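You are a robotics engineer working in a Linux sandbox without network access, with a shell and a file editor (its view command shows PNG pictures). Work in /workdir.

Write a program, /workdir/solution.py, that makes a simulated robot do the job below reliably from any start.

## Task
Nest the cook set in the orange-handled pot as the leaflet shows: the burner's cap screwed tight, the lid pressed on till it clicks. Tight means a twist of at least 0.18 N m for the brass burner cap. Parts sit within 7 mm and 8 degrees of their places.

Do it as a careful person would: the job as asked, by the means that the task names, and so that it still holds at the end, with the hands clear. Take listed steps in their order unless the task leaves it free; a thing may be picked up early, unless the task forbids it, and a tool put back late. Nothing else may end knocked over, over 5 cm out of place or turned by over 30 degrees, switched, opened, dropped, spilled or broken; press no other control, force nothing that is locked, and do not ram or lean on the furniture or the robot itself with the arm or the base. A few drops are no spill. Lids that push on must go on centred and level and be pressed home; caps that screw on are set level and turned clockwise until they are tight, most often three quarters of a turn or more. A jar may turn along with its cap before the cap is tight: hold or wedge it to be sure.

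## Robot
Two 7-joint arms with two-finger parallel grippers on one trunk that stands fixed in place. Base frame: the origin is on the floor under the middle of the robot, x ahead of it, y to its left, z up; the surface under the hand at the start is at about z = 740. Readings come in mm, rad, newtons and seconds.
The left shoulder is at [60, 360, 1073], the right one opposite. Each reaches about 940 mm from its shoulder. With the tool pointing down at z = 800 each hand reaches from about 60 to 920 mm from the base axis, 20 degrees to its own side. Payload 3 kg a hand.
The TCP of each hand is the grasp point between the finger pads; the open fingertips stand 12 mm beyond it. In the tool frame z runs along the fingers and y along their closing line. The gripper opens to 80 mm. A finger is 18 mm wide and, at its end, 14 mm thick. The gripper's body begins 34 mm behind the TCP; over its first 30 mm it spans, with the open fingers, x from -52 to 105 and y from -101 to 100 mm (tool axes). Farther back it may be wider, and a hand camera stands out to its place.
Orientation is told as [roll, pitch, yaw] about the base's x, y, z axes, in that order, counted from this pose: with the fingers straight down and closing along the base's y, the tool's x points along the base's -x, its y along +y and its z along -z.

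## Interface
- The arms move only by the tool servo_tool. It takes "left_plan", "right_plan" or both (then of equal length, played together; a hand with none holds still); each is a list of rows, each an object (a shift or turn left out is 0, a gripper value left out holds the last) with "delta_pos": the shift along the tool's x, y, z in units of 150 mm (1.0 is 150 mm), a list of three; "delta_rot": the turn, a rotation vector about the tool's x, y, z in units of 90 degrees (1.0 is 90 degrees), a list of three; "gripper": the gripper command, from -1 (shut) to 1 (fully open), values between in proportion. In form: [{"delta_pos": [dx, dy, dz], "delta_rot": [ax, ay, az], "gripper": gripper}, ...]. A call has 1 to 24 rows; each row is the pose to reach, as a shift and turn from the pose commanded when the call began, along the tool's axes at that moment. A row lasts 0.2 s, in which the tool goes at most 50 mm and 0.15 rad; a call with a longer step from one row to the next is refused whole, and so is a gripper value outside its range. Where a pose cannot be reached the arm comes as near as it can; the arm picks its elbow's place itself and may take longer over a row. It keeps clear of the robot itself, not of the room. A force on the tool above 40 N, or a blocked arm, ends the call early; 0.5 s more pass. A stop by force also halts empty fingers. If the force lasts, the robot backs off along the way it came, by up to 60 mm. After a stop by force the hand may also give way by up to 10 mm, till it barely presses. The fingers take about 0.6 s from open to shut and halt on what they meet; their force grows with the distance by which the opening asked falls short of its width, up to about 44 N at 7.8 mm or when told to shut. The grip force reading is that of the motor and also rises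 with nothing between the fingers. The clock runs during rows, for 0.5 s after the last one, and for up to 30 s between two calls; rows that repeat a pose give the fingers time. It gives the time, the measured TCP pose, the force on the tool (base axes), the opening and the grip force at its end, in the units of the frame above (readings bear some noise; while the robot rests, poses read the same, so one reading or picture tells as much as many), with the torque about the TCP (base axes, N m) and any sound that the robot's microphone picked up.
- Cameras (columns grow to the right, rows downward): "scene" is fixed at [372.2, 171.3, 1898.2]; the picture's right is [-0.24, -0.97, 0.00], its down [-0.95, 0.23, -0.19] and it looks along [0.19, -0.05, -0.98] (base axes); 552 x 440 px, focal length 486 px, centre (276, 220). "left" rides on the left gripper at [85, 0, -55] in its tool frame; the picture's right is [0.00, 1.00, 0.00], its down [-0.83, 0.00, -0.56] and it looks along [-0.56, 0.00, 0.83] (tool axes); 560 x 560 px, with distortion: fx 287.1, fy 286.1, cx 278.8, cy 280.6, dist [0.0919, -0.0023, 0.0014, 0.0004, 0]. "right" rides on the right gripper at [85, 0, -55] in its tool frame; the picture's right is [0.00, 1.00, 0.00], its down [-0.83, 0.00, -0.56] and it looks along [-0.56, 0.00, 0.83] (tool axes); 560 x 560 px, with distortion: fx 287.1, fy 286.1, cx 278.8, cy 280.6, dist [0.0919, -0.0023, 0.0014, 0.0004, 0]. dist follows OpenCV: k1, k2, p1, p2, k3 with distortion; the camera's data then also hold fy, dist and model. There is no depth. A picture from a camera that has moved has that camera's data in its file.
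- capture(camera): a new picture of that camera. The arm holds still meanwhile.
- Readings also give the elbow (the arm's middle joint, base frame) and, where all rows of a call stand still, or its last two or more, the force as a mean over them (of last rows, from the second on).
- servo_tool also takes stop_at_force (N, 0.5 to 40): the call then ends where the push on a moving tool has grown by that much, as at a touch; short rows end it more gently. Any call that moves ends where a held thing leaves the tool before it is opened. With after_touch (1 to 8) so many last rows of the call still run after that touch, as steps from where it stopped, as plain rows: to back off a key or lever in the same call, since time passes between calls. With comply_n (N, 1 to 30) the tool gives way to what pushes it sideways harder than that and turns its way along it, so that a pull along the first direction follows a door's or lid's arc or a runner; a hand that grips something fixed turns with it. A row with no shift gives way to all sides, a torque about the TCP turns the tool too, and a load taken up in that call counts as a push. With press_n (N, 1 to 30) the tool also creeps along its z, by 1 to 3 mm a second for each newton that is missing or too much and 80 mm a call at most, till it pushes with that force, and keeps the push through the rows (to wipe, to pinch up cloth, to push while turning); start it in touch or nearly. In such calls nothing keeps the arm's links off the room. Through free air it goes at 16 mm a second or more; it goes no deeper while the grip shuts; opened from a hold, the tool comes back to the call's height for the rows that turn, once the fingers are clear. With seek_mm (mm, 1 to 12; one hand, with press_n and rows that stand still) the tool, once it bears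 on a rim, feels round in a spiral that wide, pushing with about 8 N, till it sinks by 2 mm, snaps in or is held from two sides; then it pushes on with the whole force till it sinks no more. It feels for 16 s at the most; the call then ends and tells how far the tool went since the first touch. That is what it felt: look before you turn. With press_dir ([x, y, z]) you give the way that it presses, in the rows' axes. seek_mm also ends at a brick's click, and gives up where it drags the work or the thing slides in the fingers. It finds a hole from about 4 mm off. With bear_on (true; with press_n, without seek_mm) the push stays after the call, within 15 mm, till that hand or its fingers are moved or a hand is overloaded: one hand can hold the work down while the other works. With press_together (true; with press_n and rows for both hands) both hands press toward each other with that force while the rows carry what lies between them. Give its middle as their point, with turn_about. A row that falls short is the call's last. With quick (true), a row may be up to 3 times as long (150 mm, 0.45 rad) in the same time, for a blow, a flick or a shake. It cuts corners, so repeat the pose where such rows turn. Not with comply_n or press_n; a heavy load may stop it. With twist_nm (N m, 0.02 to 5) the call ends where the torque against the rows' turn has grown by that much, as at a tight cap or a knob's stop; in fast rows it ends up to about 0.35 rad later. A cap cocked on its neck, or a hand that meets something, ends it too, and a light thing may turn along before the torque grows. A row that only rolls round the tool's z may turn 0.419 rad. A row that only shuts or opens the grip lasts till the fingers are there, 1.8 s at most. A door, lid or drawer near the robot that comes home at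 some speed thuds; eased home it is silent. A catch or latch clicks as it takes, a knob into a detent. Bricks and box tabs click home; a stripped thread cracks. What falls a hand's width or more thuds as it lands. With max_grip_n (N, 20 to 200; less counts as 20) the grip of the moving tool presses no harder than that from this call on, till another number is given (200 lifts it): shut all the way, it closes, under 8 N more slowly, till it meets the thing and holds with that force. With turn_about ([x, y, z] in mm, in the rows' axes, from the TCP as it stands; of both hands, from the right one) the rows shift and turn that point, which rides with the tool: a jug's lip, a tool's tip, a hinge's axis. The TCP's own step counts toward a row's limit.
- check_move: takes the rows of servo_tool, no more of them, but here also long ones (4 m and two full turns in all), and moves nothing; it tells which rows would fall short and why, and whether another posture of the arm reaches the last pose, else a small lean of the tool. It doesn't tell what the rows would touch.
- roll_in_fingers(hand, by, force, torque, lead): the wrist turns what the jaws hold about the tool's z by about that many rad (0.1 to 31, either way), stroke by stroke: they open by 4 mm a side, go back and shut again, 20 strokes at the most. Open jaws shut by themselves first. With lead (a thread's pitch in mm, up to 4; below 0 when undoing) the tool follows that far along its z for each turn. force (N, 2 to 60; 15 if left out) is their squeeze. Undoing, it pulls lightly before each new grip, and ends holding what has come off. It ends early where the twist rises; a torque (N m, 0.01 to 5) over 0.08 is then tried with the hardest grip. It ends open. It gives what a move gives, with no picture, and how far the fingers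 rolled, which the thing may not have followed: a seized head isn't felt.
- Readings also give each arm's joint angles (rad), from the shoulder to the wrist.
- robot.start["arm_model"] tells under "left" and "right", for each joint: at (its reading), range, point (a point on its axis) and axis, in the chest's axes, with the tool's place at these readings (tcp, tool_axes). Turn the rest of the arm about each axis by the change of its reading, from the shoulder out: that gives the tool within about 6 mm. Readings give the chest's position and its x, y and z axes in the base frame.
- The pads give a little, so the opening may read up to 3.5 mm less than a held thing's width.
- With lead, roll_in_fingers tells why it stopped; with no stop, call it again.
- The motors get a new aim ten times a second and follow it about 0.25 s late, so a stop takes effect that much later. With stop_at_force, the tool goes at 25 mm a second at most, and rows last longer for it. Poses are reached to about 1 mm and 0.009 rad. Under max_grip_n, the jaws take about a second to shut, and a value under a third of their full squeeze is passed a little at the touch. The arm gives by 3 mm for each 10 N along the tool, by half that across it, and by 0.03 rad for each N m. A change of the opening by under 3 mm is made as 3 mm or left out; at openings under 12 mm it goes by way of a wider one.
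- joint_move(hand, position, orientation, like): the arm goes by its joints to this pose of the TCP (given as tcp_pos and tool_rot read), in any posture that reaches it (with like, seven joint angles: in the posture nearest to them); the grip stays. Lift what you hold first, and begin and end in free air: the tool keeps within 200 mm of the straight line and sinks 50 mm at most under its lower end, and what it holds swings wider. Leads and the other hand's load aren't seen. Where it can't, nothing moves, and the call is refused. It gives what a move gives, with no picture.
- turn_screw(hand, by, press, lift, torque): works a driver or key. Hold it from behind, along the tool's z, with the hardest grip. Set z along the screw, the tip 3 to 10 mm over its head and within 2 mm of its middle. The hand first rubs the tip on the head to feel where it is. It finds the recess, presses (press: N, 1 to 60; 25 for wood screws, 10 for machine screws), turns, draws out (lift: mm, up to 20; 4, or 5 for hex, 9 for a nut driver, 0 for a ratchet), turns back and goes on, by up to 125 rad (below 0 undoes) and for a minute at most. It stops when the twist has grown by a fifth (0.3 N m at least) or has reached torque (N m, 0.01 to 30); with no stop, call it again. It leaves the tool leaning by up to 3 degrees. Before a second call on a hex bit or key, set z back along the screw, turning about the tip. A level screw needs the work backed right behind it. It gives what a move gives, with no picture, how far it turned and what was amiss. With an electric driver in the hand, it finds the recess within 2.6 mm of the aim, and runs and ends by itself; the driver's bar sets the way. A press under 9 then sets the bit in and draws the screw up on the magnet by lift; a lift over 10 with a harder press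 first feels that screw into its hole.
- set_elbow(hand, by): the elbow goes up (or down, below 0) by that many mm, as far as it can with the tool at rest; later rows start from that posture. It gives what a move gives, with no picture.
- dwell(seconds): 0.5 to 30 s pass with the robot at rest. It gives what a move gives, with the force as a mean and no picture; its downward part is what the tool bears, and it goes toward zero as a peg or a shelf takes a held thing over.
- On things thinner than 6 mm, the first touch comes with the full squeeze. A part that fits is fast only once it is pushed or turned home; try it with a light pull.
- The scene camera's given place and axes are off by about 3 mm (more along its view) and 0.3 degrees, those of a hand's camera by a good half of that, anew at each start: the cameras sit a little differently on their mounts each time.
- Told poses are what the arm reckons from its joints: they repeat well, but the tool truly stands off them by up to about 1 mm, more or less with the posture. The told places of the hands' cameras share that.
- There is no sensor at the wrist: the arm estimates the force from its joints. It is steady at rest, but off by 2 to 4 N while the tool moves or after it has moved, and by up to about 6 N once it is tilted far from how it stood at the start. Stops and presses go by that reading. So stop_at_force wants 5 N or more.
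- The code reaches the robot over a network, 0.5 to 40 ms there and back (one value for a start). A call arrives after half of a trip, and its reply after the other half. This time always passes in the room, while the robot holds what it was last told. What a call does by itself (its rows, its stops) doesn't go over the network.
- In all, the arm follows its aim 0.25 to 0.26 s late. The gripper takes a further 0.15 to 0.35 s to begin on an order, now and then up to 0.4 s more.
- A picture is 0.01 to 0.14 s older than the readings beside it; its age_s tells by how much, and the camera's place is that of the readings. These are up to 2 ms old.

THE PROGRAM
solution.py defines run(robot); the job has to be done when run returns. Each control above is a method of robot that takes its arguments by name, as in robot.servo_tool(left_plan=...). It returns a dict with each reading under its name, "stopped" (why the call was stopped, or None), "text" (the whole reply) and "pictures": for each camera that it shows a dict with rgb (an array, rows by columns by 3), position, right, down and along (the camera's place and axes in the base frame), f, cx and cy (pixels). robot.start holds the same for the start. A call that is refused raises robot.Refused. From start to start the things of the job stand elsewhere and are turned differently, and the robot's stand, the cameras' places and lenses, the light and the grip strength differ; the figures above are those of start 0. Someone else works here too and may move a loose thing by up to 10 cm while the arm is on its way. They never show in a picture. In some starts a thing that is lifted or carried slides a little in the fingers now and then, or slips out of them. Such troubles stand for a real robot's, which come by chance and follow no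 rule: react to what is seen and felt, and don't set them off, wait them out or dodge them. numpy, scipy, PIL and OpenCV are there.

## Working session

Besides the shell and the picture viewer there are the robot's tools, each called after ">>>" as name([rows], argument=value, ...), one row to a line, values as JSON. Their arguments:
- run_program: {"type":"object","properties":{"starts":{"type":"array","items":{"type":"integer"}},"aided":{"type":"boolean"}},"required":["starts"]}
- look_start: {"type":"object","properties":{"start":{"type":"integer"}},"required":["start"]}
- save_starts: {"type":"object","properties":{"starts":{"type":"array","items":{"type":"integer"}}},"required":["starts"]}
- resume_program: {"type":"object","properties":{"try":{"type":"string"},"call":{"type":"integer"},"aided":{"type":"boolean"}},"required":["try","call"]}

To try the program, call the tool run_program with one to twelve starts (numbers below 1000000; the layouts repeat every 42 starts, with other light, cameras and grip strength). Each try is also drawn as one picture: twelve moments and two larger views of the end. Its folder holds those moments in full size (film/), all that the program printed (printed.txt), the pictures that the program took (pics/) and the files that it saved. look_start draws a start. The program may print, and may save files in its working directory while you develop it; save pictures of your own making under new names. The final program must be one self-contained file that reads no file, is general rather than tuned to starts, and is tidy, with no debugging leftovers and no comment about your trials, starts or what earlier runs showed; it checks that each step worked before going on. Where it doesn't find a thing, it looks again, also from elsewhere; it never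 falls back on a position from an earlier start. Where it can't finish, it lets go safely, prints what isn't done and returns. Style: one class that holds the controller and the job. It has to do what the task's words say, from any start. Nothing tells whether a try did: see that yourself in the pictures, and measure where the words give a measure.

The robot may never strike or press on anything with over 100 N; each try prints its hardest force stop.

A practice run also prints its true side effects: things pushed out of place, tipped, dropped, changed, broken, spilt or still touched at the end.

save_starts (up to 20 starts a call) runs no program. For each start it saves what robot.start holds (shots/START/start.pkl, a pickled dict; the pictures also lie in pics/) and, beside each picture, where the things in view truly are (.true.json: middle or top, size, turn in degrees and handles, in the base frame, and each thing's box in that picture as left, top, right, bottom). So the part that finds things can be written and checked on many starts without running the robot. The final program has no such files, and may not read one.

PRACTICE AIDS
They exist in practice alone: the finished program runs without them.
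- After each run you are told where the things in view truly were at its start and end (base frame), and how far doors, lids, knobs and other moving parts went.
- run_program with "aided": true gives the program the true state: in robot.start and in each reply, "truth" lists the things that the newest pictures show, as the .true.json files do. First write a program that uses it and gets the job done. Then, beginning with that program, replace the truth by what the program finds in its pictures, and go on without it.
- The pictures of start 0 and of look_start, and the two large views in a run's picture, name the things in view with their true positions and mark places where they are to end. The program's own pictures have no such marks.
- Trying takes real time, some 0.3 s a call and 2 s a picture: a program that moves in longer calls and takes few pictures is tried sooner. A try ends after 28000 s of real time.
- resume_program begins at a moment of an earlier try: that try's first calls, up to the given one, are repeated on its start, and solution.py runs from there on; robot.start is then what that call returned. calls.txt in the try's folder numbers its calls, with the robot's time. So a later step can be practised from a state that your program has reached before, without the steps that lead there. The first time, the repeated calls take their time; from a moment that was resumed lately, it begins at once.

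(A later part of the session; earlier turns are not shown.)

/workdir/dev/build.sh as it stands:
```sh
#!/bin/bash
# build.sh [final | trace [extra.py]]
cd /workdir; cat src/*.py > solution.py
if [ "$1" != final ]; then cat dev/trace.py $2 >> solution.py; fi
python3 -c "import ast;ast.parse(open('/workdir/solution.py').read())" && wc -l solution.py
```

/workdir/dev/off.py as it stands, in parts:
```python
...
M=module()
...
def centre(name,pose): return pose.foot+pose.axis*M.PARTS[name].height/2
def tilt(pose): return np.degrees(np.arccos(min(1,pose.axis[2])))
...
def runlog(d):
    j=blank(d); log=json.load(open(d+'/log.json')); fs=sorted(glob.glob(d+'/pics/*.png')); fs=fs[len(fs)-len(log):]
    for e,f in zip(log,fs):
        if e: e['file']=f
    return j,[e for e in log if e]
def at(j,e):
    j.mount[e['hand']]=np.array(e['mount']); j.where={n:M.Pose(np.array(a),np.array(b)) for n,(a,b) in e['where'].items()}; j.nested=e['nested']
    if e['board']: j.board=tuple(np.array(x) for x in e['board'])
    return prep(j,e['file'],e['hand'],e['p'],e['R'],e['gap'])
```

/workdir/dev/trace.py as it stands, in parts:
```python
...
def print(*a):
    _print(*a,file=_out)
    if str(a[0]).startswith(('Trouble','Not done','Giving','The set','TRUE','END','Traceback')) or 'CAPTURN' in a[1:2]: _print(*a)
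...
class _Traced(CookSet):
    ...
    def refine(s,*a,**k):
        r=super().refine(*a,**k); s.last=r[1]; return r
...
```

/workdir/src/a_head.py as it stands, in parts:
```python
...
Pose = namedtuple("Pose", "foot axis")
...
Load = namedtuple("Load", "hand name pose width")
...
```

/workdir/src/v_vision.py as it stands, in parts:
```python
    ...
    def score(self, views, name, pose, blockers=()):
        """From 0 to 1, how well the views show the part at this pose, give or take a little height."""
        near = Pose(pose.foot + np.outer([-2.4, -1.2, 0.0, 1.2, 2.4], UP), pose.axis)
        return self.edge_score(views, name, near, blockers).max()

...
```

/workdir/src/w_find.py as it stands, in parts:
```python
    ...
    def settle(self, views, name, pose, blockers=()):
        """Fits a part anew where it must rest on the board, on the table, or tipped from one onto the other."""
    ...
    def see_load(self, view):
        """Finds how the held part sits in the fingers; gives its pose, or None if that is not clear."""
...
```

```bash
cd /workdir; cat > dev/t33.py <<'E'
import sys; sys.path.insert(0,'/workdir/dev')
from off import *
for d in sorted(glob.glob('/workdir/runs/036_start*')+glob.glob('/workdir/runs/028_start*')):
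    j,log=runlog(d); prev=None
    for e in log:
        if e['held'] or not e['board']: prev=None; continue
        for n,(a,b) in e['where'].items():
            if n in e['truth'] and 3<e['truth'][n][1]<30 and np.linalg.norm((np.array(a)-e['p'])[:2])<110 and e['p'][2]<950 and n not in e['nested'][1:]:
                v=at(j,e); vs=[v]+([prev[1]] if prev and prev[0]==n else []); prev=(n,v)
                if len(vs)<2: continue
                p,sc=j.refine(vs,n,[j.where[n]],span=10.0); q=j.settle(vs,n,p); c,t=e['truth'][n]
                print(d[-8:],e['call'],'%-12s'%n,'T%d'%t,'free',(centre(n,p)-c).round(1),'t%.1f'%tilt(p),'sc %.2f'%sc,'| settled',(centre(n,q)-c).round(1),'sc %.2f'%j.score(vs,n,q),flush=True)
for run,call in (('036_start104',295),('036_start107',100)):
    j,log=runlog('/workdir/runs/'+run); e=[e for e in log if e['call']>=call][0]; v=at(j,e); h=e['hand']
    j.state={h+'_tcp_pos':e['p'],h+'_tool_rot':M.Rotation.from_matrix(np.array(e['R'])@M.DOWN).as_euler('xyz')}
    n=e['held'][0]; j.held=M.Load(h,n,M.Pose(np.array(e['held'][1]),np.array(e['held'][2])),3.5); p=j.see_load(v)
    print(run,centre(n,p)-e['truth'][n][0],tilt(p),j.score([v],n,p))
E
python3 dev/t33.py
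```

```text
_start42 93 orange bowl  T16 free [ 0.4 -0.8  0.4] t16.4 sc 0.76 | settled [ 0.2 -0.8  1.1] sc 0.75
_start43 253 windshield   T18 free [ 1.8 -1.  -1.4] t17.9 sc 0.84 | settled [ 1.1 -0.3 -0.2] sc 0.88
_start44 87 orange bowl  T16 free [-1.   0.9 -0.1] t15.4 sc 0.76 | settled [-1.1  0.9  0.4] sc 0.78
_start45 322 windshield   T13 free [ 1.8 -0.3 -0.4] t12.0 sc 0.91 | settled [ 1.8 -0.3 -0.4] sc 0.91
_start46 288 windshield   T17 free [ 0.1 -0.5  0.6] t16.6 sc 0.91 | settled [ 0.2 -0.5 -0.1] sc 0.89
_start48 101 orange bowl  T15 free [ 0.8 -0.3  0.4] t15.0 sc 0.87 | settled [ 0.9 -0.3  0.1] sc 0.85
_start48 367 windshield   T13 free [ 1.5 -0.3  0.7] t11.3 sc 0.87 | settled [ 1.6 -0.3 -0.7] sc 0.86
_start49 253 windshield   T15 free [ 0.8  0.7 -0.8] t15.1 sc 0.88 | settled [ 0.7  0.8 -0.1] sc 0.88
_start50 128 green bowl   T14 free [ 2.3  0.3 -2.4] t13.9 sc 0.81 | settled [0.6 0.  0.8] sc 0.84
_start50 337 windshield   T15 free [-1.8 -0.1  0.1] t13.7 sc 0.91 | settled [-1.8 -0.1  0.1] sc 0.91
_start52 23 pot          T9 free [-0.2 -0.  -2.6] t9.4 sc 0.61 | settled [-1.1  0.1  0.2] sc 0.59
_start52 25 pot          T9 free [-1.   0.8 -2.7] t8.6 sc 0.76 | settled [-1.4  1.  -0.7] sc 0.76
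_start52 323 windshield   T14 free [0.8 0.3 0.2] t12.4 sc 0.90 | settled [ 0.9  0.3 -0.9] sc 0.90
_start53 345 windshield   T17 free [-0.1 -0.1 -1.4] t16.4 sc 0.85 | settled [-1.   0.7 -0.2] sc 0.88
start101 399 lid          T11 free [-0.1 -0.4  1.2] t11.3 sc 0.88 | settled [-0.1 -0.4  1.2] sc 0.88
start104 289 windshield   T16 free [ 4.9 -0.9 -6. ] t16.5 sc 0.58 | settled [-0.1  0.8 -0.1] sc 0.87
start105 278 windshield   T14 free [-0.7 -0.1 -0.3] t14.6 sc 0.85 | settled [-0.7 -0.1 -0.4] sc 0.85
start107 94 orange bowl  T15 free [ 2.4 -1.6 -2.5] t13.3 sc 0.75 | settled [ 0.   0.7 -0.3] sc 0.81
_start96 333 windshield   T17 free [ 1.9 -0.5 -0.4] t15.2 sc 0.91 | settled [ 1.9 -0.5 -0.4] sc 0.91
_start97 275 windshield   T12 free [0.5 0.7 0. ] t11.4 sc 0.89 | settled [ 0.5  0.7 -0.7] sc 0.90
_start97 309 windshield   T13 free [ 1.6  0.6 -0.5] t12.1 sc 0.50 | settled [ 1.8  0.6 -1.2] sc 0.50
_start97 311 windshield   T13 free [ 1.4  0.8 -0. ] t12.2 sc 0.92 | settled [ 1.5  0.8 -1.1] sc 0.92
_start99 65 green bowl   T14 free [-0.1  1.7 -1.5] t14.4 sc 0.74 | settled [-0.6  0.1  1.2] sc 0.80
036_start104 [-1.07 -0.04  0.74] 0.49026497239868516 0.7815557168835634
036_start107 [-1.51  1.5   3.12] 1.2828435175240154 0.612688098301132
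```

```bash
cd /workdir; cp -r src dev/src_ctx6c; dev/build.sh trace
```

```text
1525 solution.py
```

>>> run_program(starts=[108,109,110,111,112,113,114,115,116,117,118,119], aided=true)

```text
start 108: the program ran to its end; ended at 686 s after 380 calls; force stops 0; side effects: none; picture: runs/039_start108/film.png
truly, at the start (base frame, mm): orange-handled pot middle [556.0, -2.0, 793.0], turned 139.0 degrees; bright inner pot middle [678.0, 252.0, 790.0], turned 12.0 degrees; green camp bowl middle [647.0, -199.0, 786.0], turned 85.0 degrees; orange camp bowl middle [769.0, 432.0, 782.0], turned -63.0 degrees; brass spirit burner middle [824.0, -35.0, 774.0], turned 70.0 degrees; black simmer ring middle [832.0, 76.0, 761.0], turned -142.0 degrees; red windshield middle [625.0, 468.0, 779.0], turned 71.0 degrees; brass burner cap middle [803.0, -122.0, 761.0], turned 60.0 degrees; cook set lid middle [759.0, -410.0, 769.0], turned -157.0 degrees; cook set board middle [721.0, 33.0, 747.0], turned -91.0 degrees
truly, at the end (base frame, mm): orange-handled pot middle [609.0, -5.0, 795.0], turned 140.0 degrees; bright inner pot middle [606.0, -8.0, 793.0], turned -11.0 degrees; green camp bowl middle [608.0, -8.0, 793.0], turned 92.0 degrees; orange camp bowl middle [606.0, -7.0, 793.0], turned -112.0 degrees; brass spirit burner middle [605.0, -7.0, 790.0], turned -47.0 degrees; black simmer ring middle [605.0, -8.0, 809.0], turned -173.0 degrees; red windshield middle [608.0, -10.0, 795.0], turned 31.0 degrees; brass burner cap middle [605.0, -7.0, 807.0], turned 82.0 degrees; cook set lid middle [607.0, -8.0, 843.0], turned -115.0 degrees; green hiking shorts middle [579.0, -643.0, 773.0], its own corners (two of the hem, then the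 upper outer ends) [[531.0, -633.0, 741.0], [537.0, -750.0, 741.0], [646.0, -764.0, 745.0], [672.0, -615.0, 743.0]], the middle of its top edge [600.0, -719.0, 741.0], 19% lying open
[269 491s] CAPTURN 875.0
[301 545s] CAPTURN 890.0
The set is nested, the cap tight and the lid home.
TRUE inn(-1,-0) gre(1,-0) ora(-1,1) bur(-2,1) cap(-2,1) rin(-2,-0) win(1,-2) lid(0,-0)
END calls 380 pics 75 clock 686 cpu 41 q3 0.9

start 109: the program ran to its end; ended at 579 s after 317 calls; force stops 0; side effects: none; picture: runs/039_start109/film.png
truly, at the start (base frame, mm): orange-handled pot middle [635.0, -60.0, 795.0], turned -90.0 degrees; bright inner pot middle [572.0, 134.0, 790.0], turned -159.0 degrees; green camp bowl middle [553.0, -233.0, 786.0], turned 65.0 degrees; orange camp bowl middle [711.0, 304.0, 782.0], turned 103.0 degrees; brass spirit burner middle [795.0, -156.0, 774.0], turned -157.0 degrees; black simmer ring middle [792.0, 101.0, 761.0], turned -81.0 degrees; red windshield middle [569.0, 362.0, 779.0], turned -117.0 degrees; brass burner cap middle [714.0, -275.0, 761.0], turned 111.0 degrees; cook set lid middle [672.0, -489.0, 769.0], turned 153.0 degrees; cook set board middle [668.0, -60.0, 747.0], turned -90.0 degrees
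truly, at the end (base frame, mm): orange-handled pot middle [637.0, -59.0, 795.0], turned -90.0 degrees; bright inner pot middle [639.0, -59.0, 793.0], turned -167.0 degrees; green camp bowl middle [638.0, -59.0, 793.0], turned 71.0 degrees; orange camp bowl middle [640.0, -60.0, 793.0], turned 68.0 degrees; brass spirit burner middle [639.0, -60.0, 790.0], turned 18.0 degrees; black simmer ring middle [639.0, -60.0, 809.0], turned -85.0 degrees; red windshield middle [640.0, -59.0, 795.0], turned -150.0 degrees; brass burner cap middle [639.0, -60.0, 807.0], turned 89.0 degrees; cook set lid middle [640.0, -59.0, 843.0], turned 163.0 degrees
[206 396s] CAPTURN 875.0
[246 459s] CAPTURN 890.0
The set is nested, the cap tight and the lid home.
TRUE inn(-2,0) gre(-2,0) ora(-0,-1) bur(-2,-1) cap(-2,-1) rin(-2,-1) win(-0,0) lid(-0,0)
END calls 317 pics 66 clock 579 cpu 42 q3 0.9

start 110: the program ran to its end; ended at 675 s after 353 calls; force stops 0; side effects: none; picture: runs/039_start110/film.png
truly, at the start (base frame, mm): orange-handled pot middle [685.0, 40.0, 795.0], turned -90.0 degrees; bright inner pot middle [604.0, 256.0, 790.0], turned -52.0 degrees; green camp bowl middle [635.0, -192.0, 786.0], turned 87.0 degrees; orange camp bowl middle [808.0, 424.0, 782.0], turned 83.0 degrees; brass spirit burner middle [811.0, 75.0, 774.0], turned 12.0 degrees; black simmer ring middle [837.0, 239.0, 761.0], turned 138.0 degrees; red windshield middle [554.0, 433.0, 776.0], turned 134.0 degrees; brass burner cap middle [795.0, -180.0, 761.0], turned -150.0 degrees; cook set lid middle [652.0, -349.0, 769.0], turned 2.0 degrees; cook set board middle [718.0, 40.0, 747.0], turned -90.0 degrees
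truly, at the end (base frame, mm): orange-handled pot middle [684.0, 40.0, 795.0], turned -90.0 degrees; bright inner pot middle [685.0, 40.0, 793.0], turned -65.0 degrees; green camp bowl middle [685.0, 40.0, 793.0], turned 96.0 degrees; orange camp bowl middle [687.0, 41.0, 793.0], turned 46.0 degrees; brass spirit burner middle [688.0, 38.0, 790.0], turned 135.0 degrees; black simmer ring middle [688.0, 39.0, 809.0], turned 109.0 degrees; red windshield middle [689.0, 40.0, 795.0], turned 103.0 degrees; brass burner cap middle [688.0, 38.0, 807.0], turned -78.0 degrees; cook set lid middle [687.0, 40.0, 843.0], turned 38.0 degrees; green hiking shorts middle [579.0, -642.0, 773.0], its own corners (two of the hem, then the upper outer ends) [[532.0, -632.0, 741.0], [537.0, -749.0, 741.0], [646.0, -764.0, 745.0], [672.0, -615.0, 743.0]], the middle of its top edge [601.0, -719.0, 741.0], 19% lying open
[238 449s] CAPTURN 878.0
[251 474s] CAPTURN 889.0
Trouble: SLIP ring ['move', 'rise', 'pick', 'nest'] call 263
Trouble: the ring slipped out of the fingers
The set is nested, the cap tight and the lid home.
TRUE inn(-2,0) gre(-2,0) ora(-0,1) bur(0,-2) cap(0,-2) rin(0,-1) win(2,0) lid(-0,0)
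END calls 353 pics 79 clock 675 cpu 63 q3 0.6

start 111: the program ran to its end; ended at 608 s after 326 calls; force stops 0; side effects: none; picture: runs/039_start111/film.png
truly, at the start (base frame, mm): orange-handled pot middle [545.0, 88.0, 795.0], turned 1.0 degrees; bright inner pot middle [606.0, 290.0, 790.0], turned -91.0 degrees; green camp bowl middle [593.0, -119.0, 786.0], turned -116.0 degrees; orange camp bowl middle [776.0, 453.0, 782.0], turned -112.0 degrees; brass spirit burner middle [699.0, 40.0, 774.0], turned -172.0 degrees; black simmer ring middle [780.0, 216.0, 761.0], turned 82.0 degrees; red windshield middle [597.0, 504.0, 779.0], turned 68.0 degrees; brass burner cap middle [750.0, -118.0, 761.0], turned -91.0 degrees; cook set lid middle [715.0, -325.0, 769.0], turned 143.0 degrees; cook set board middle [658.0, 99.0, 747.0], turned -91.0 degrees
truly, at the end (base frame, mm): orange-handled pot middle [545.0, 88.0, 795.0], turned 1.0 degrees; bright inner pot middle [544.0, 92.0, 793.0], turned -110.0 degrees; green camp bowl middle [547.0, 93.0, 793.0], turned -105.0 degrees; orange camp bowl middle [545.0, 92.0, 793.0], turned -154.0 degrees; brass spirit burner middle [546.0, 91.0, 790.0], turned -9.0 degrees; black simmer ring middle [546.0, 91.0, 809.0], turned 34.0 degrees; red windshield middle [546.0, 90.0, 795.0], turned 26.0 degrees; brass burner cap middle [546.0, 91.0, 807.0], turned -113.0 degrees; cook set lid middle [545.0, 92.0, 843.0], turned 144.0 degrees; green hiking shorts middle [529.0, -592.0, 773.0], its own corners (two of the hem, then the upper outer ends) [[482.0, -582.0, 741.0], [487.0, -699.0, 741.0], [596.0, -714.0, 745.0], [622.0, -565.0, 743.0]], the middle of its top edge [551.0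, -669.0, 741.0], 19% lying open
[238 446s] CAPTURN 876.0
[262 487s] CAPTURN 888.0
The set is nested, the cap tight and the lid home.
TRUE inn(-1,1) gre(2,2) ora(0,1) bur(1,-0) cap(1,-0) rin(1,-0) win(1,-1) lid(0,1)
END calls 326 pics 64 clock 608 cpu 37 q3 1.0

start 112: the program ran to its end; ended at 634 s after 332 calls; force stops 0; side effects: none; picture: runs/039_start112/film.png
truly, at the start (base frame, mm): orange-handled pot middle [583.0, -56.0, 795.0], turned -96.0 degrees; bright inner pot middle [571.0, 129.0, 790.0], turned 78.0 degrees; green camp bowl middle [644.0, -238.0, 786.0], turned -89.0 degrees; orange camp bowl middle [804.0, 292.0, 782.0], turned 67.0 degrees; brass spirit burner middle [762.0, 157.0, 774.0], turned 51.0 degrees; black simmer ring middle [767.0, -94.0, 761.0], turned -179.0 degrees; red windshield middle [605.0, 379.0, 779.0], turned -123.0 degrees; brass burner cap middle [799.0, -265.0, 761.0], turned -89.0 degrees; cook set lid middle [697.0, -426.0, 769.0], turned 159.0 degrees; cook set board middle [700.0, -52.0, 747.0], turned -89.0 degrees
truly, at the end (base frame, mm): orange-handled pot middle [583.0, -56.0, 795.0], turned -97.0 degrees; bright inner pot middle [587.0, -55.0, 793.0], turned 67.0 degrees; green camp bowl middle [585.0, -56.0, 793.0], turned -80.0 degrees; orange camp bowl middle [588.0, -57.0, 793.0], turned 36.0 degrees; brass spirit burner middle [588.0, -59.0, 790.0], turned 178.0 degrees; black simmer ring middle [588.0, -58.0, 809.0], turned -174.0 degrees; red windshield middle [587.0, -57.0, 795.0], turned -158.0 degrees; brass burner cap middle [588.0, -59.0, 807.0], turned -121.0 degrees; cook set lid middle [587.0, -56.0, 843.0], turned 164.0 degrees
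Trouble: SLIP orange bowl ['move', 'rise', 'pick', 'nest'] call 97
Trouble: the orange bowl slipped out of the fingers
[255 497s] CAPTURN 877.0
[268 522s] CAPTURN 889.0
The set is nested, the cap tight and the lid home.
TRUE inn(1,1) gre(-1,0) ora(2,-1) bur(2,-3) cap(2,-3) rin(2,-2) win(1,-1) lid(1,0)
END calls 332 pics 75 clock 634 cpu 63 q3 0.9

start 113: the program ran to its end; ended at 549 s after 296 calls; force stops 0; side effects: none; picture: runs/039_start113/film.png
truly, at the start (base frame, mm): orange-handled pot middle [635.0, -10.0, 795.0], turned -90.0 degrees; bright inner pot middle [525.0, 191.0, 790.0], turned 100.0 degrees; green camp bowl middle [522.0, -193.0, 786.0], turned 91.0 degrees; orange camp bowl middle [718.0, 445.0, 779.0], turned -51.0 degrees; brass spirit burner middle [771.0, -61.0, 774.0], turned -154.0 degrees; black simmer ring middle [753.0, 143.0, 761.0], turned -156.0 degrees; red windshield middle [578.0, 392.0, 779.0], turned -4.0 degrees; brass burner cap middle [748.0, -174.0, 761.0], turned 10.0 degrees; cook set lid middle [724.0, -367.0, 769.0], turned -157.0 degrees; cook set board middle [668.0, -10.0, 747.0], turned -90.0 degrees
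truly, at the end (base frame, mm): orange-handled pot middle [636.0, -8.0, 795.0], turned -90.0 degrees; bright inner pot middle [638.0, -9.0, 793.0], turned 92.0 degrees; green camp bowl middle [637.0, -9.0, 793.0], turned 95.0 degrees; orange camp bowl middle [640.0, -8.0, 793.0], turned -111.0 degrees; brass spirit burner middle [639.0, -8.0, 790.0], turned 68.0 degrees; black simmer ring middle [640.0, -7.0, 809.0], turned -158.0 degrees; red windshield middle [640.0, -9.0, 795.0], turned -36.0 degrees; brass burner cap middle [639.0, -8.0, 807.0], turned 90.0 degrees; cook set lid middle [640.0, -8.0, 843.0], turned -154.0 degrees; green hiking shorts middle [529.0, -692.0, 773.0], its own corners (two of the hem, then the upper outer ends) [[482.0, -682.0, 741.0], [487.0, -799.0, 741.0], [596.0, -814.0, 745.0], [622.0, -665.0, 743.0]], the middle of its top edge [551.0, -769.0, 741.0], 19% lying open
[201 388s] CAPTURN 877.0
[221 421s] CAPTURN 889.0
The set is nested, the cap tight and the lid home.
TRUE inn(-2,-1) gre(-2,-1) ora(0,0) bur(-0,0) cap(-0,0) rin(0,1) win(0,-1) lid(0,0)
END calls 296 pics 61 clock 549 cpu 39 q3 0.9

start 114: the program ran to its end; ended at 736 s after 391 calls; force stops 0; side effects: none; picture: runs/039_start114/film.png
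truly, at the start (base frame, mm): orange-handled pot middle [581.0, -35.0, 795.0], turned 101.0 degrees; bright inner pot middle [552.0, 175.0, 787.0], turned 37.0 degrees; green camp bowl middle [667.0, -227.0, 786.0], turned 29.0 degrees; orange camp bowl middle [810.0, 217.0, 782.0], turned -176.0 degrees; brass spirit burner middle [837.0, -98.0, 774.0], turned -52.0 degrees; black simmer ring middle [824.0, 33.0, 761.0], turned -64.0 degrees; red windshield middle [757.0, 364.0, 779.0], turned 111.0 degrees; brass burner cap middle [831.0, -214.0, 761.0], turned -112.0 degrees; cook set lid middle [778.0, -438.0, 769.0], turned -56.0 degrees; cook set board middle [718.0, -10.0, 747.0], turned -90.0 degrees
truly, at the end (base frame, mm): orange-handled pot middle [608.0, -27.0, 795.0], turned 99.0 degrees; bright inner pot middle [602.0, -27.0, 793.0], turned 34.0 degrees; green camp bowl middle [602.0, -26.0, 793.0], turned 40.0 degrees; orange camp bowl middle [603.0, -28.0, 793.0], turned 156.0 degrees; brass spirit burner middle [604.0, -29.0, 790.0], turned -164.0 degrees; black simmer ring middle [603.0, -29.0, 809.0], turned -138.0 degrees; red windshield middle [604.0, -29.0, 795.0], turned 76.0 degrees; brass burner cap middle [604.0, -29.0, 807.0], turned -43.0 degrees; cook set lid middle [605.0, -28.0, 843.0], turned -48.0 degrees; green hiking shorts middle [579.0, -692.0, 773.0], its own corners (two of the hem, then the upper outer ends) [[532.0, -682.0, 741.0], [537.0, -799.0, 741.0], [646.0, -814.0, 745.0], [672.0, -665.0, 743.0]], the middle of its top edge [601.0, -769.0, 741.0], 19% lying open
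Trouble: SLIP burner ['feel', 'feel', 'set_down', 'nest'] call 161
Trouble: the burner slipped out of the fingers
[281 547s] CAPTURN 877.0
[301 578s] CAPTURN 891.0
The set is nested, the cap tight and the lid home.
TRUE inn(-3,1) gre(-3,2) ora(-2,-0) bur(-1,-1) cap(-1,-1) rin(-2,-1) win(-1,-1) lid(0,-0)
END calls 391 pics 85 clock 736 cpu 65 q3 0.9

start 115: the program ran to its end; ended at 633 s after 346 calls; force stops 0; side effects: none; picture: runs/039_start115/film.png
truly, at the start (base frame, mm): orange-handled pot middle [648.0, 82.0, 795.0], turned 155.0 degrees; bright inner pot middle [652.0, 278.0, 790.0], turned -88.0 degrees; green camp bowl middle [672.0, -134.0, 786.0], turned -174.0 degrees; orange camp bowl middle [842.0, 464.0, 782.0], turned 69.0 degrees; brass spirit burner middle [833.0, -35.0, 774.0], turned -72.0 degrees; black simmer ring middle [829.0, 202.0, 761.0], turned -89.0 degrees; red windshield middle [567.0, 522.0, 774.0], turned 103.0 degrees; brass burner cap middle [816.0, -121.0, 761.0], turned -88.0 degrees; cook set lid middle [788.0, -318.0, 769.0], turned -21.0 degrees; cook set board middle [714.0, 90.0, 747.0], turned -88.0 degrees
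truly, at the end (base frame, mm): orange-handled pot middle [650.0, 82.0, 795.0], turned 155.0 degrees; bright inner pot middle [648.0, 79.0, 793.0], turned -101.0 degrees; green camp bowl middle [650.0, 78.0, 793.0], turned -167.0 degrees; orange camp bowl middle [649.0, 79.0, 793.0], turned 31.0 degrees; brass spirit burner middle [649.0, 79.0, 790.0], turned 86.0 degrees; black simmer ring middle [649.0, 79.0, 809.0], turned -133.0 degrees; red windshield middle [651.0, 80.0, 795.0], turned 65.0 degrees; brass burner cap middle [649.0, 79.0, 807.0], turned -107.0 degrees; cook set lid middle [648.0, 79.0, 843.0], turned -18.0 degrees; green hiking shorts middle [579.0, -592.0, 773.0], its own corners (two of the hem, then the upper outer ends) [[532.0, -582.0, 741.0], [537.0, -699.0, 741.0], [646.0, -714.0, 745.0], [672.0, -565.0, 743.0]], the middle of its top edge [601.0, -669.0, 741.0], 19% lying open
[230 438s] CAPTURN 876.0
[271 503s] CAPTURN 890.0
The set is nested, the cap tight and the lid home.
TRUE inn(-1,0) gre(1,-1) ora(0,0) bur(0,0) cap(0,0) rin(0,0) win(2,1) lid(-1,0)
END calls 346 pics 67 clock 633 cpu 41 q3 0.6

start 116: the program ran to its end; ended at 825 s after 416 calls; force stops 0; side effects: none; picture: runs/039_start116/film.png
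truly, at the start (base frame, mm): orange-handled pot middle [635.0, -10.0, 795.0], turned -90.0 degrees; bright inner pot middle [573.0, 189.0, 790.0], turned -23.0 degrees; green camp bowl middle [553.0, -182.0, 786.0], turned -74.0 degrees; orange camp bowl middle [703.0, 364.0, 782.0], turned 149.0 degrees; brass spirit burner middle [786.0, 29.0, 774.0], turned 161.0 degrees; black simmer ring middle [783.0, 158.0, 761.0], turned 160.0 degrees; red windshield middle [550.0, 367.0, 779.0], turned 78.0 degrees; brass burner cap middle [734.0, -217.0, 761.0], turned 44.0 degrees; cook set lid middle [785.0, -388.0, 769.0], turned 167.0 degrees; cook set board middle [668.0, -10.0, 747.0], turned -90.0 degrees
truly, at the end (base frame, mm): orange-handled pot middle [632.0, -12.0, 795.0], turned -94.0 degrees; cook set lid middle [635.0, -12.0, 843.0], turned 89.0 degrees; green hiking shorts middle [529.0, -693.0, 773.0], its own corners (two of the hem, then the upper outer ends) [[481.0, -683.0, 741.0], [487.0, -800.0, 741.0], [596.0, -814.0, 745.0], [622.0, -665.0, 743.0]], the middle of its top edge [550.0, -769.0, 741.0], 19% lying open
Trouble: SLIP burner ['move', 'rise', 'pick', 'nest'] call 108
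Trouble: the burner slipped out of the fingers
[272 534s] CAPTURN 877.0
[285 557s] CAPTURN 890.0
Trouble: the lid did not go down onto its seat
The set is nested, the cap tight and the lid home.
TRUE inn(-1,2) gre(-2,1) ora(-1,1) bur(-0,1) cap(-0,1) rin(-0,2) win(-0,1) lid(-0,0)
END calls 416 pics 95 clock 825 cpu 78 q3 0.9

start 117: the program ran to its end; ended at 609 s after 324 calls; force stops 0; side effects: none; picture: runs/039_start117/film.png
truly, at the start (base frame, mm): orange-handled pot middle [576.0, -49.0, 795.0], turned -65.0 degrees; bright inner pot middle [535.0, 160.0, 790.0], turned -163.0 degrees; green camp bowl middle [559.0, -262.0, 786.0], turned 52.0 degrees; orange camp bowl middle [762.0, 292.0, 782.0], turned -92.0 degrees; brass spirit burner middle [746.0, -131.0, 774.0], turned -179.0 degrees; black simmer ring middle [765.0, -52.0, 761.0], turned -11.0 degrees; red windshield middle [570.0, 380.0, 779.0], turned 93.0 degrees; brass burner cap middle [753.0, -230.0, 761.0], turned 128.0 degrees; cook set lid middle [687.0, -451.0, 769.0], turned 103.0 degrees; cook set board middle [644.0, -46.0, 747.0], turned -90.0 degrees; cook set leaflet middle [918.0, 2.0, 873.0], turned -91.0 degrees
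truly, at the end (base frame, mm): orange-handled pot middle [576.0, -48.0, 795.0], turned -65.0 degrees; bright inner pot middle [578.0, -46.0, 793.0], turned -175.0 degrees; green camp bowl middle [577.0, -45.0, 793.0], turned 62.0 degrees; orange camp bowl middle [579.0, -46.0, 793.0], turned -129.0 degrees; brass spirit burner middle [579.0, -46.0, 790.0], turned 117.0 degrees; black simmer ring middle [579.0, -46.0, 809.0], turned 19.0 degrees; red windshield middle [579.0, -48.0, 795.0], turned 57.0 degrees; brass burner cap middle [579.0, -46.0, 807.0], turned -96.0 degrees; cook set lid middle [579.0, -47.0, 843.0], turned 112.0 degrees; green hiking shorts middle [529.0, -693.0, 773.0], its own corners (two of the hem, then the upper outer ends) [[481.0, -683.0, 741.0], [487.0, -800.0, 741.0], [596.0, -814.0, 745.0], [622.0, -665.0, 743.0]], the middle of its top edge [550.0, -769.0, 741.0], 19% lying open
[249 480s] CAPTURN 874.0
[260 497s] CAPTURN 888.0
The set is nested, the cap tight and the lid home.
TRUE inn(-1,1) gre(-2,2) ora(-0,1) bur(-0,1) cap(-0,1) rin(-0,1) win(-0,-1) lid(-0,-0)
END calls 324 pics 65 clock 609 cpu 41 q3 0.8

start 118: the program ran to its end; ended at 571 s after 313 calls; force stops 0; side effects: none; picture: runs/039_start118/film.png
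truly, at the start (base frame, mm): orange-handled pot middle [635.0, -10.0, 795.0], turned -90.0 degrees; bright inner pot middle [526.0, 178.0, 790.0], turned 31.0 degrees; green camp bowl middle [610.0, -180.0, 786.0], turned -11.0 degrees; orange camp bowl middle [724.0, 427.0, 782.0], turned -71.0 degrees; brass spirit burner middle [763.0, -120.0, 774.0], turned -90.0 degrees; black simmer ring middle [780.0, 37.0, 761.0], turned -159.0 degrees; red windshield middle [763.0, 217.0, 779.0], turned -58.0 degrees; brass burner cap middle [802.0, -227.0, 761.0], turned 8.0 degrees; cook set lid middle [607.0, -350.0, 769.0], turned 89.0 degrees; cook set board middle [668.0, -10.0, 747.0], turned -90.0 degrees
truly, at the end (base frame, mm): orange-handled pot middle [634.0, -9.0, 795.0], turned -90.0 degrees; bright inner pot middle [638.0, -9.0, 793.0], turned 19.0 degrees; green camp bowl middle [640.0, -9.0, 793.0], turned -8.0 degrees; orange camp bowl middle [638.0, -9.0, 793.0], turned -114.0 degrees; brass spirit burner middle [635.0, -10.0, 790.0], turned 35.0 degrees; black simmer ring middle [636.0, -10.0, 809.0], turned -154.0 degrees; red windshield middle [638.0, -11.0, 795.0], turned -76.0 degrees; brass burner cap middle [635.0, -10.0, 807.0], turned -10.0 degrees; cook set lid middle [638.0, -9.0, 843.0], turned 93.0 degrees; green hiking shorts middle [529.0, -693.0, 773.0], its own corners (two of the hem, then the upper outer ends) [[481.0, -683.0, 741.0], [487.0, -800.0, 741.0], [596.0, -814.0, 745.0], [622.0, -665.0, 743.0]], the middle of its top edge [550.0, -769.0, 741.0], 19% lying open
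[236 437s] CAPTURN 875.0
[248 456s] CAPTURN 889.0
The set is nested, the cap tight and the lid home.
TRUE inn(0,0) gre(2,0) ora(0,0) bur(-2,-1) cap(-2,-1) rin(-2,-1) win(0,-2) lid(0,0)
END calls 313 pics 63 clock 571 cpu 38 q3 0.7

start 119: the program ran to its end; ended at 607 s after 328 calls; force stops 0; side effects: none; picture: runs/039_start119/film.png
truly, at the start (base frame, mm): orange-handled pot middle [635.0, -12.0, 795.0], turned -90.0 degrees; bright inner pot middle [543.0, 177.0, 790.0], turned -73.0 degrees; green camp bowl middle [520.0, -222.0, 786.0], turned -25.0 degrees; orange camp bowl middle [782.0, 417.0, 782.0], turned 67.0 degrees; brass spirit burner middle [761.0, 8.0, 774.0], turned 97.0 degrees; black simmer ring middle [757.0, 154.0, 761.0], turned -121.0 degrees; red windshield middle [532.0, 346.0, 779.0], turned 62.0 degrees; brass burner cap middle [761.0, -227.0, 761.0], turned -90.0 degrees; cook set lid middle [691.0, -435.0, 769.0], turned -118.0 degrees; cook set board middle [668.0, -12.0, 747.0], turned -90.0 degrees
truly, at the end (base frame, mm): orange-handled pot middle [636.0, -11.0, 795.0], turned -91.0 degrees; bright inner pot middle [638.0, -11.0, 793.0], turned -83.0 degrees; green camp bowl middle [638.0, -11.0, 793.0], turned -18.0 degrees; orange camp bowl middle [638.0, -11.0, 793.0], turned 26.0 degrees; brass spirit burner middle [639.0, -13.0, 790.0], turned -25.0 degrees; black simmer ring middle [638.0, -12.0, 809.0], turned -132.0 degrees; red windshield middle [639.0, -11.0, 795.0], turned 35.0 degrees; brass burner cap middle [639.0, -13.0, 807.0], turned -10.0 degrees; cook set lid middle [640.0, -11.0, 843.0], turned -110.0 degrees; green hiking shorts middle [529.0, -692.0, 773.0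], its own corners (two of the hem, then the upper outer ends) [[482.0, -682.0, 741.0], [487.0, -799.0, 741.0], [596.0, -814.0, 745.0], [622.0, -665.0, 743.0]], the middle of its top edge [551.0, -769.0, 741.0], 19% lying open
[244 459s] CAPTURN 876.0
[264 491s] CAPTURN 890.0
The set is nested, the cap tight and the lid home.
TRUE inn(-1,0) gre(-1,0) ora(-1,0) bur(-0,-2) cap(-0,-2) rin(-1,-1) win(-0,0) lid(1,0)
END calls 328 pics 65 clock 607 cpu 39 q3 0.8
```

```bash
cd /workdir && cat dev/build.sh && wc -l src/*.py
```

```text
#!/bin/bash
# build.sh [final | trace [extra.py]]
cd /workdir; cat src/*.py > solution.py
if [ "$1" != final ]; then cat dev/trace.py $2 >> solution.py; fi
python3 -c "import ast;ast.parse(open('/workdir/solution.py').read())" && wc -l solution.py
  145 src/a_head.py
   19 src/b_class.py
  148 src/c_motion.py
  189 src/d_plan.py
  338 src/v_vision.py
  161 src/w_find.py
  394 src/x_job.py
    3 src/z_run.py
 1397 total
```

```bash
cd /workdir && grep -n -i -B12 -A25 "did not go down" runs/039_start116/trace.txt | cut -c1-220 | head -120
```

```text
94-[322 619s]  locate windshield [550.7 365.4 755. ] t0.0 off 0.2 sc 0.88 err [ 0.7 -1.6  0. ] T0
95-[328 631s]  load windshield was [ 0.1 44.7 49.9] t0.2 now [-0.5 43.9 54.9] t0.7 sc 0.81 gap 1.4 err [-0.4 -1.   0.6] T0
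96-[328 631s]  nest pot(0.0,0.0|0.78) ora(-0.6,-0.1|0.94) 
97-[332 641s]  release over aim [ 0.   0.2 16. ] F [-0.4 -1.6 -0.4] gap 1.3 grip 29.0
98-[336 645s] SEAT windshield True sc 0.91 err [ 0.1 -2.3  0. ] T0
99-[338 646s]  nest inn(-0.5,0.1|0.93) gre(-1.3,-1.3|0.95) ora(-0.4,-0.9|0.95) win(0.6,-1.3|0.91) rin(-0.3,0.1|0.91) TRUE inn(-2,1) gre(-2,0) ora(-2,0) bur(-0,0) cap(-0,0) rin(-2,0) win(-0,0)
100-[338 646s] GRIP lid right yaw 0.67 side 1 slant 0.00 True 0.4
101-[341 655s]  locate lid [ 785.4 -388.8  755. ] t0.0 off 1.3 sc 0.89 err [ 0.4 -0.8  0. ] T0
102-[343 657s]  locate lid [ 785.5 -388.8  755. ] t0.0 off 0.1 sc 0.91 err [ 0.5 -0.8  0. ] T0
103-[349 669s]  load lid was [-0.1  1.1 25.9] t0.4 now [ 2.  -2.5 26. ] t1.4 sc 0.40 gap 22.9 err [ 0.2 -3.8  1.1] T0
104-[349 669s]  nest pot(0.0,0.0|0.69) 
105-   [353] stop:  | heard None SEEK
106:Trouble: the lid did not go down onto its seat
107-[355 695s]  load lid was [ 2.  -2.5 26. ] t1.4 now [-1.   0.8 27.4] t1.4 sc 0.66 gap 23.0 err [-0.7  0.1 -1.1] T4
108-[355 695s]  spot [582. 156. 755.] from [635.5  -3.1 858.9]
109-[359 707s]  release over aim [-56.1 161.2 -74.5] F [-0.8  0.3  3.3] gap 23.0 grip 29.1
110-[371 733s] UNTANGLE left [ 1.3  0.2 -0.9  2.1  0.2  0.9 -0.2] 0.9 False
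111-[375 742s]  heap [581.7 154.1 755.6] t0.3 0.70
112-[375 742s] FALLEN lid True [581.7 154.1 755. ] t0.0 err [-0.3 -0.9  0. ] T0
113-[392 779s] survey {'pot': '[635.1 -11.7 755. ] t0.0', 'lid': '[581.7 154.1 755. ] t0.0'}
114-[392 779s] GRIP lid left yaw -1.24 side 1 slant 0.00 True 0.3
115-[395 788s]  locate lid [581.7 155.3 755. ] t0.0 off 1.2 sc 0.77 err [-0.3  0.3  0. ] T0
116-[397 790s]  locate lid [581.9 154.3 755. ] t0.0 off 1.0 sc 0.75 err [-0.1 -0.7  0. ] T0
117-[403 801s]  load lid was [ 0.2  0.1 26.4] t0.1 now [ 1.  -0.8 27. ] t0.5 sc 0.79 gap 23.1 err [-0.7 -0.7 -0.1] T0
118-[403 801s]  nest pot(0.0,0.0|0.80) 
119-   [409] stop:  | heard snap 
120-[410 813s]   press 23.0 [635.5 -13.  858.4] -> [ 0.1  0.  -1.2] F [ 2.7 -2.2 21.3]
121-[411 815s]  release over aim [-0.6  0.2  0.2] F [ 0.5 -1.4  7. ] gap 22.9 grip 29.0
122-[415 820s] SEAT lid True sc 0.82 err [-0.  -0.3  1. ] T0
123-The set is nested, the cap tight and the lid home.
124-TRUE inn(-1,2) gre(-2,1) ora(-1,1) bur(-0,1) cap(-0,1) rin(-0,2) win(-0,1) lid(-0,0)
125-END calls 416 pics 95 clock 825 cpu 78 q3 0.9
```

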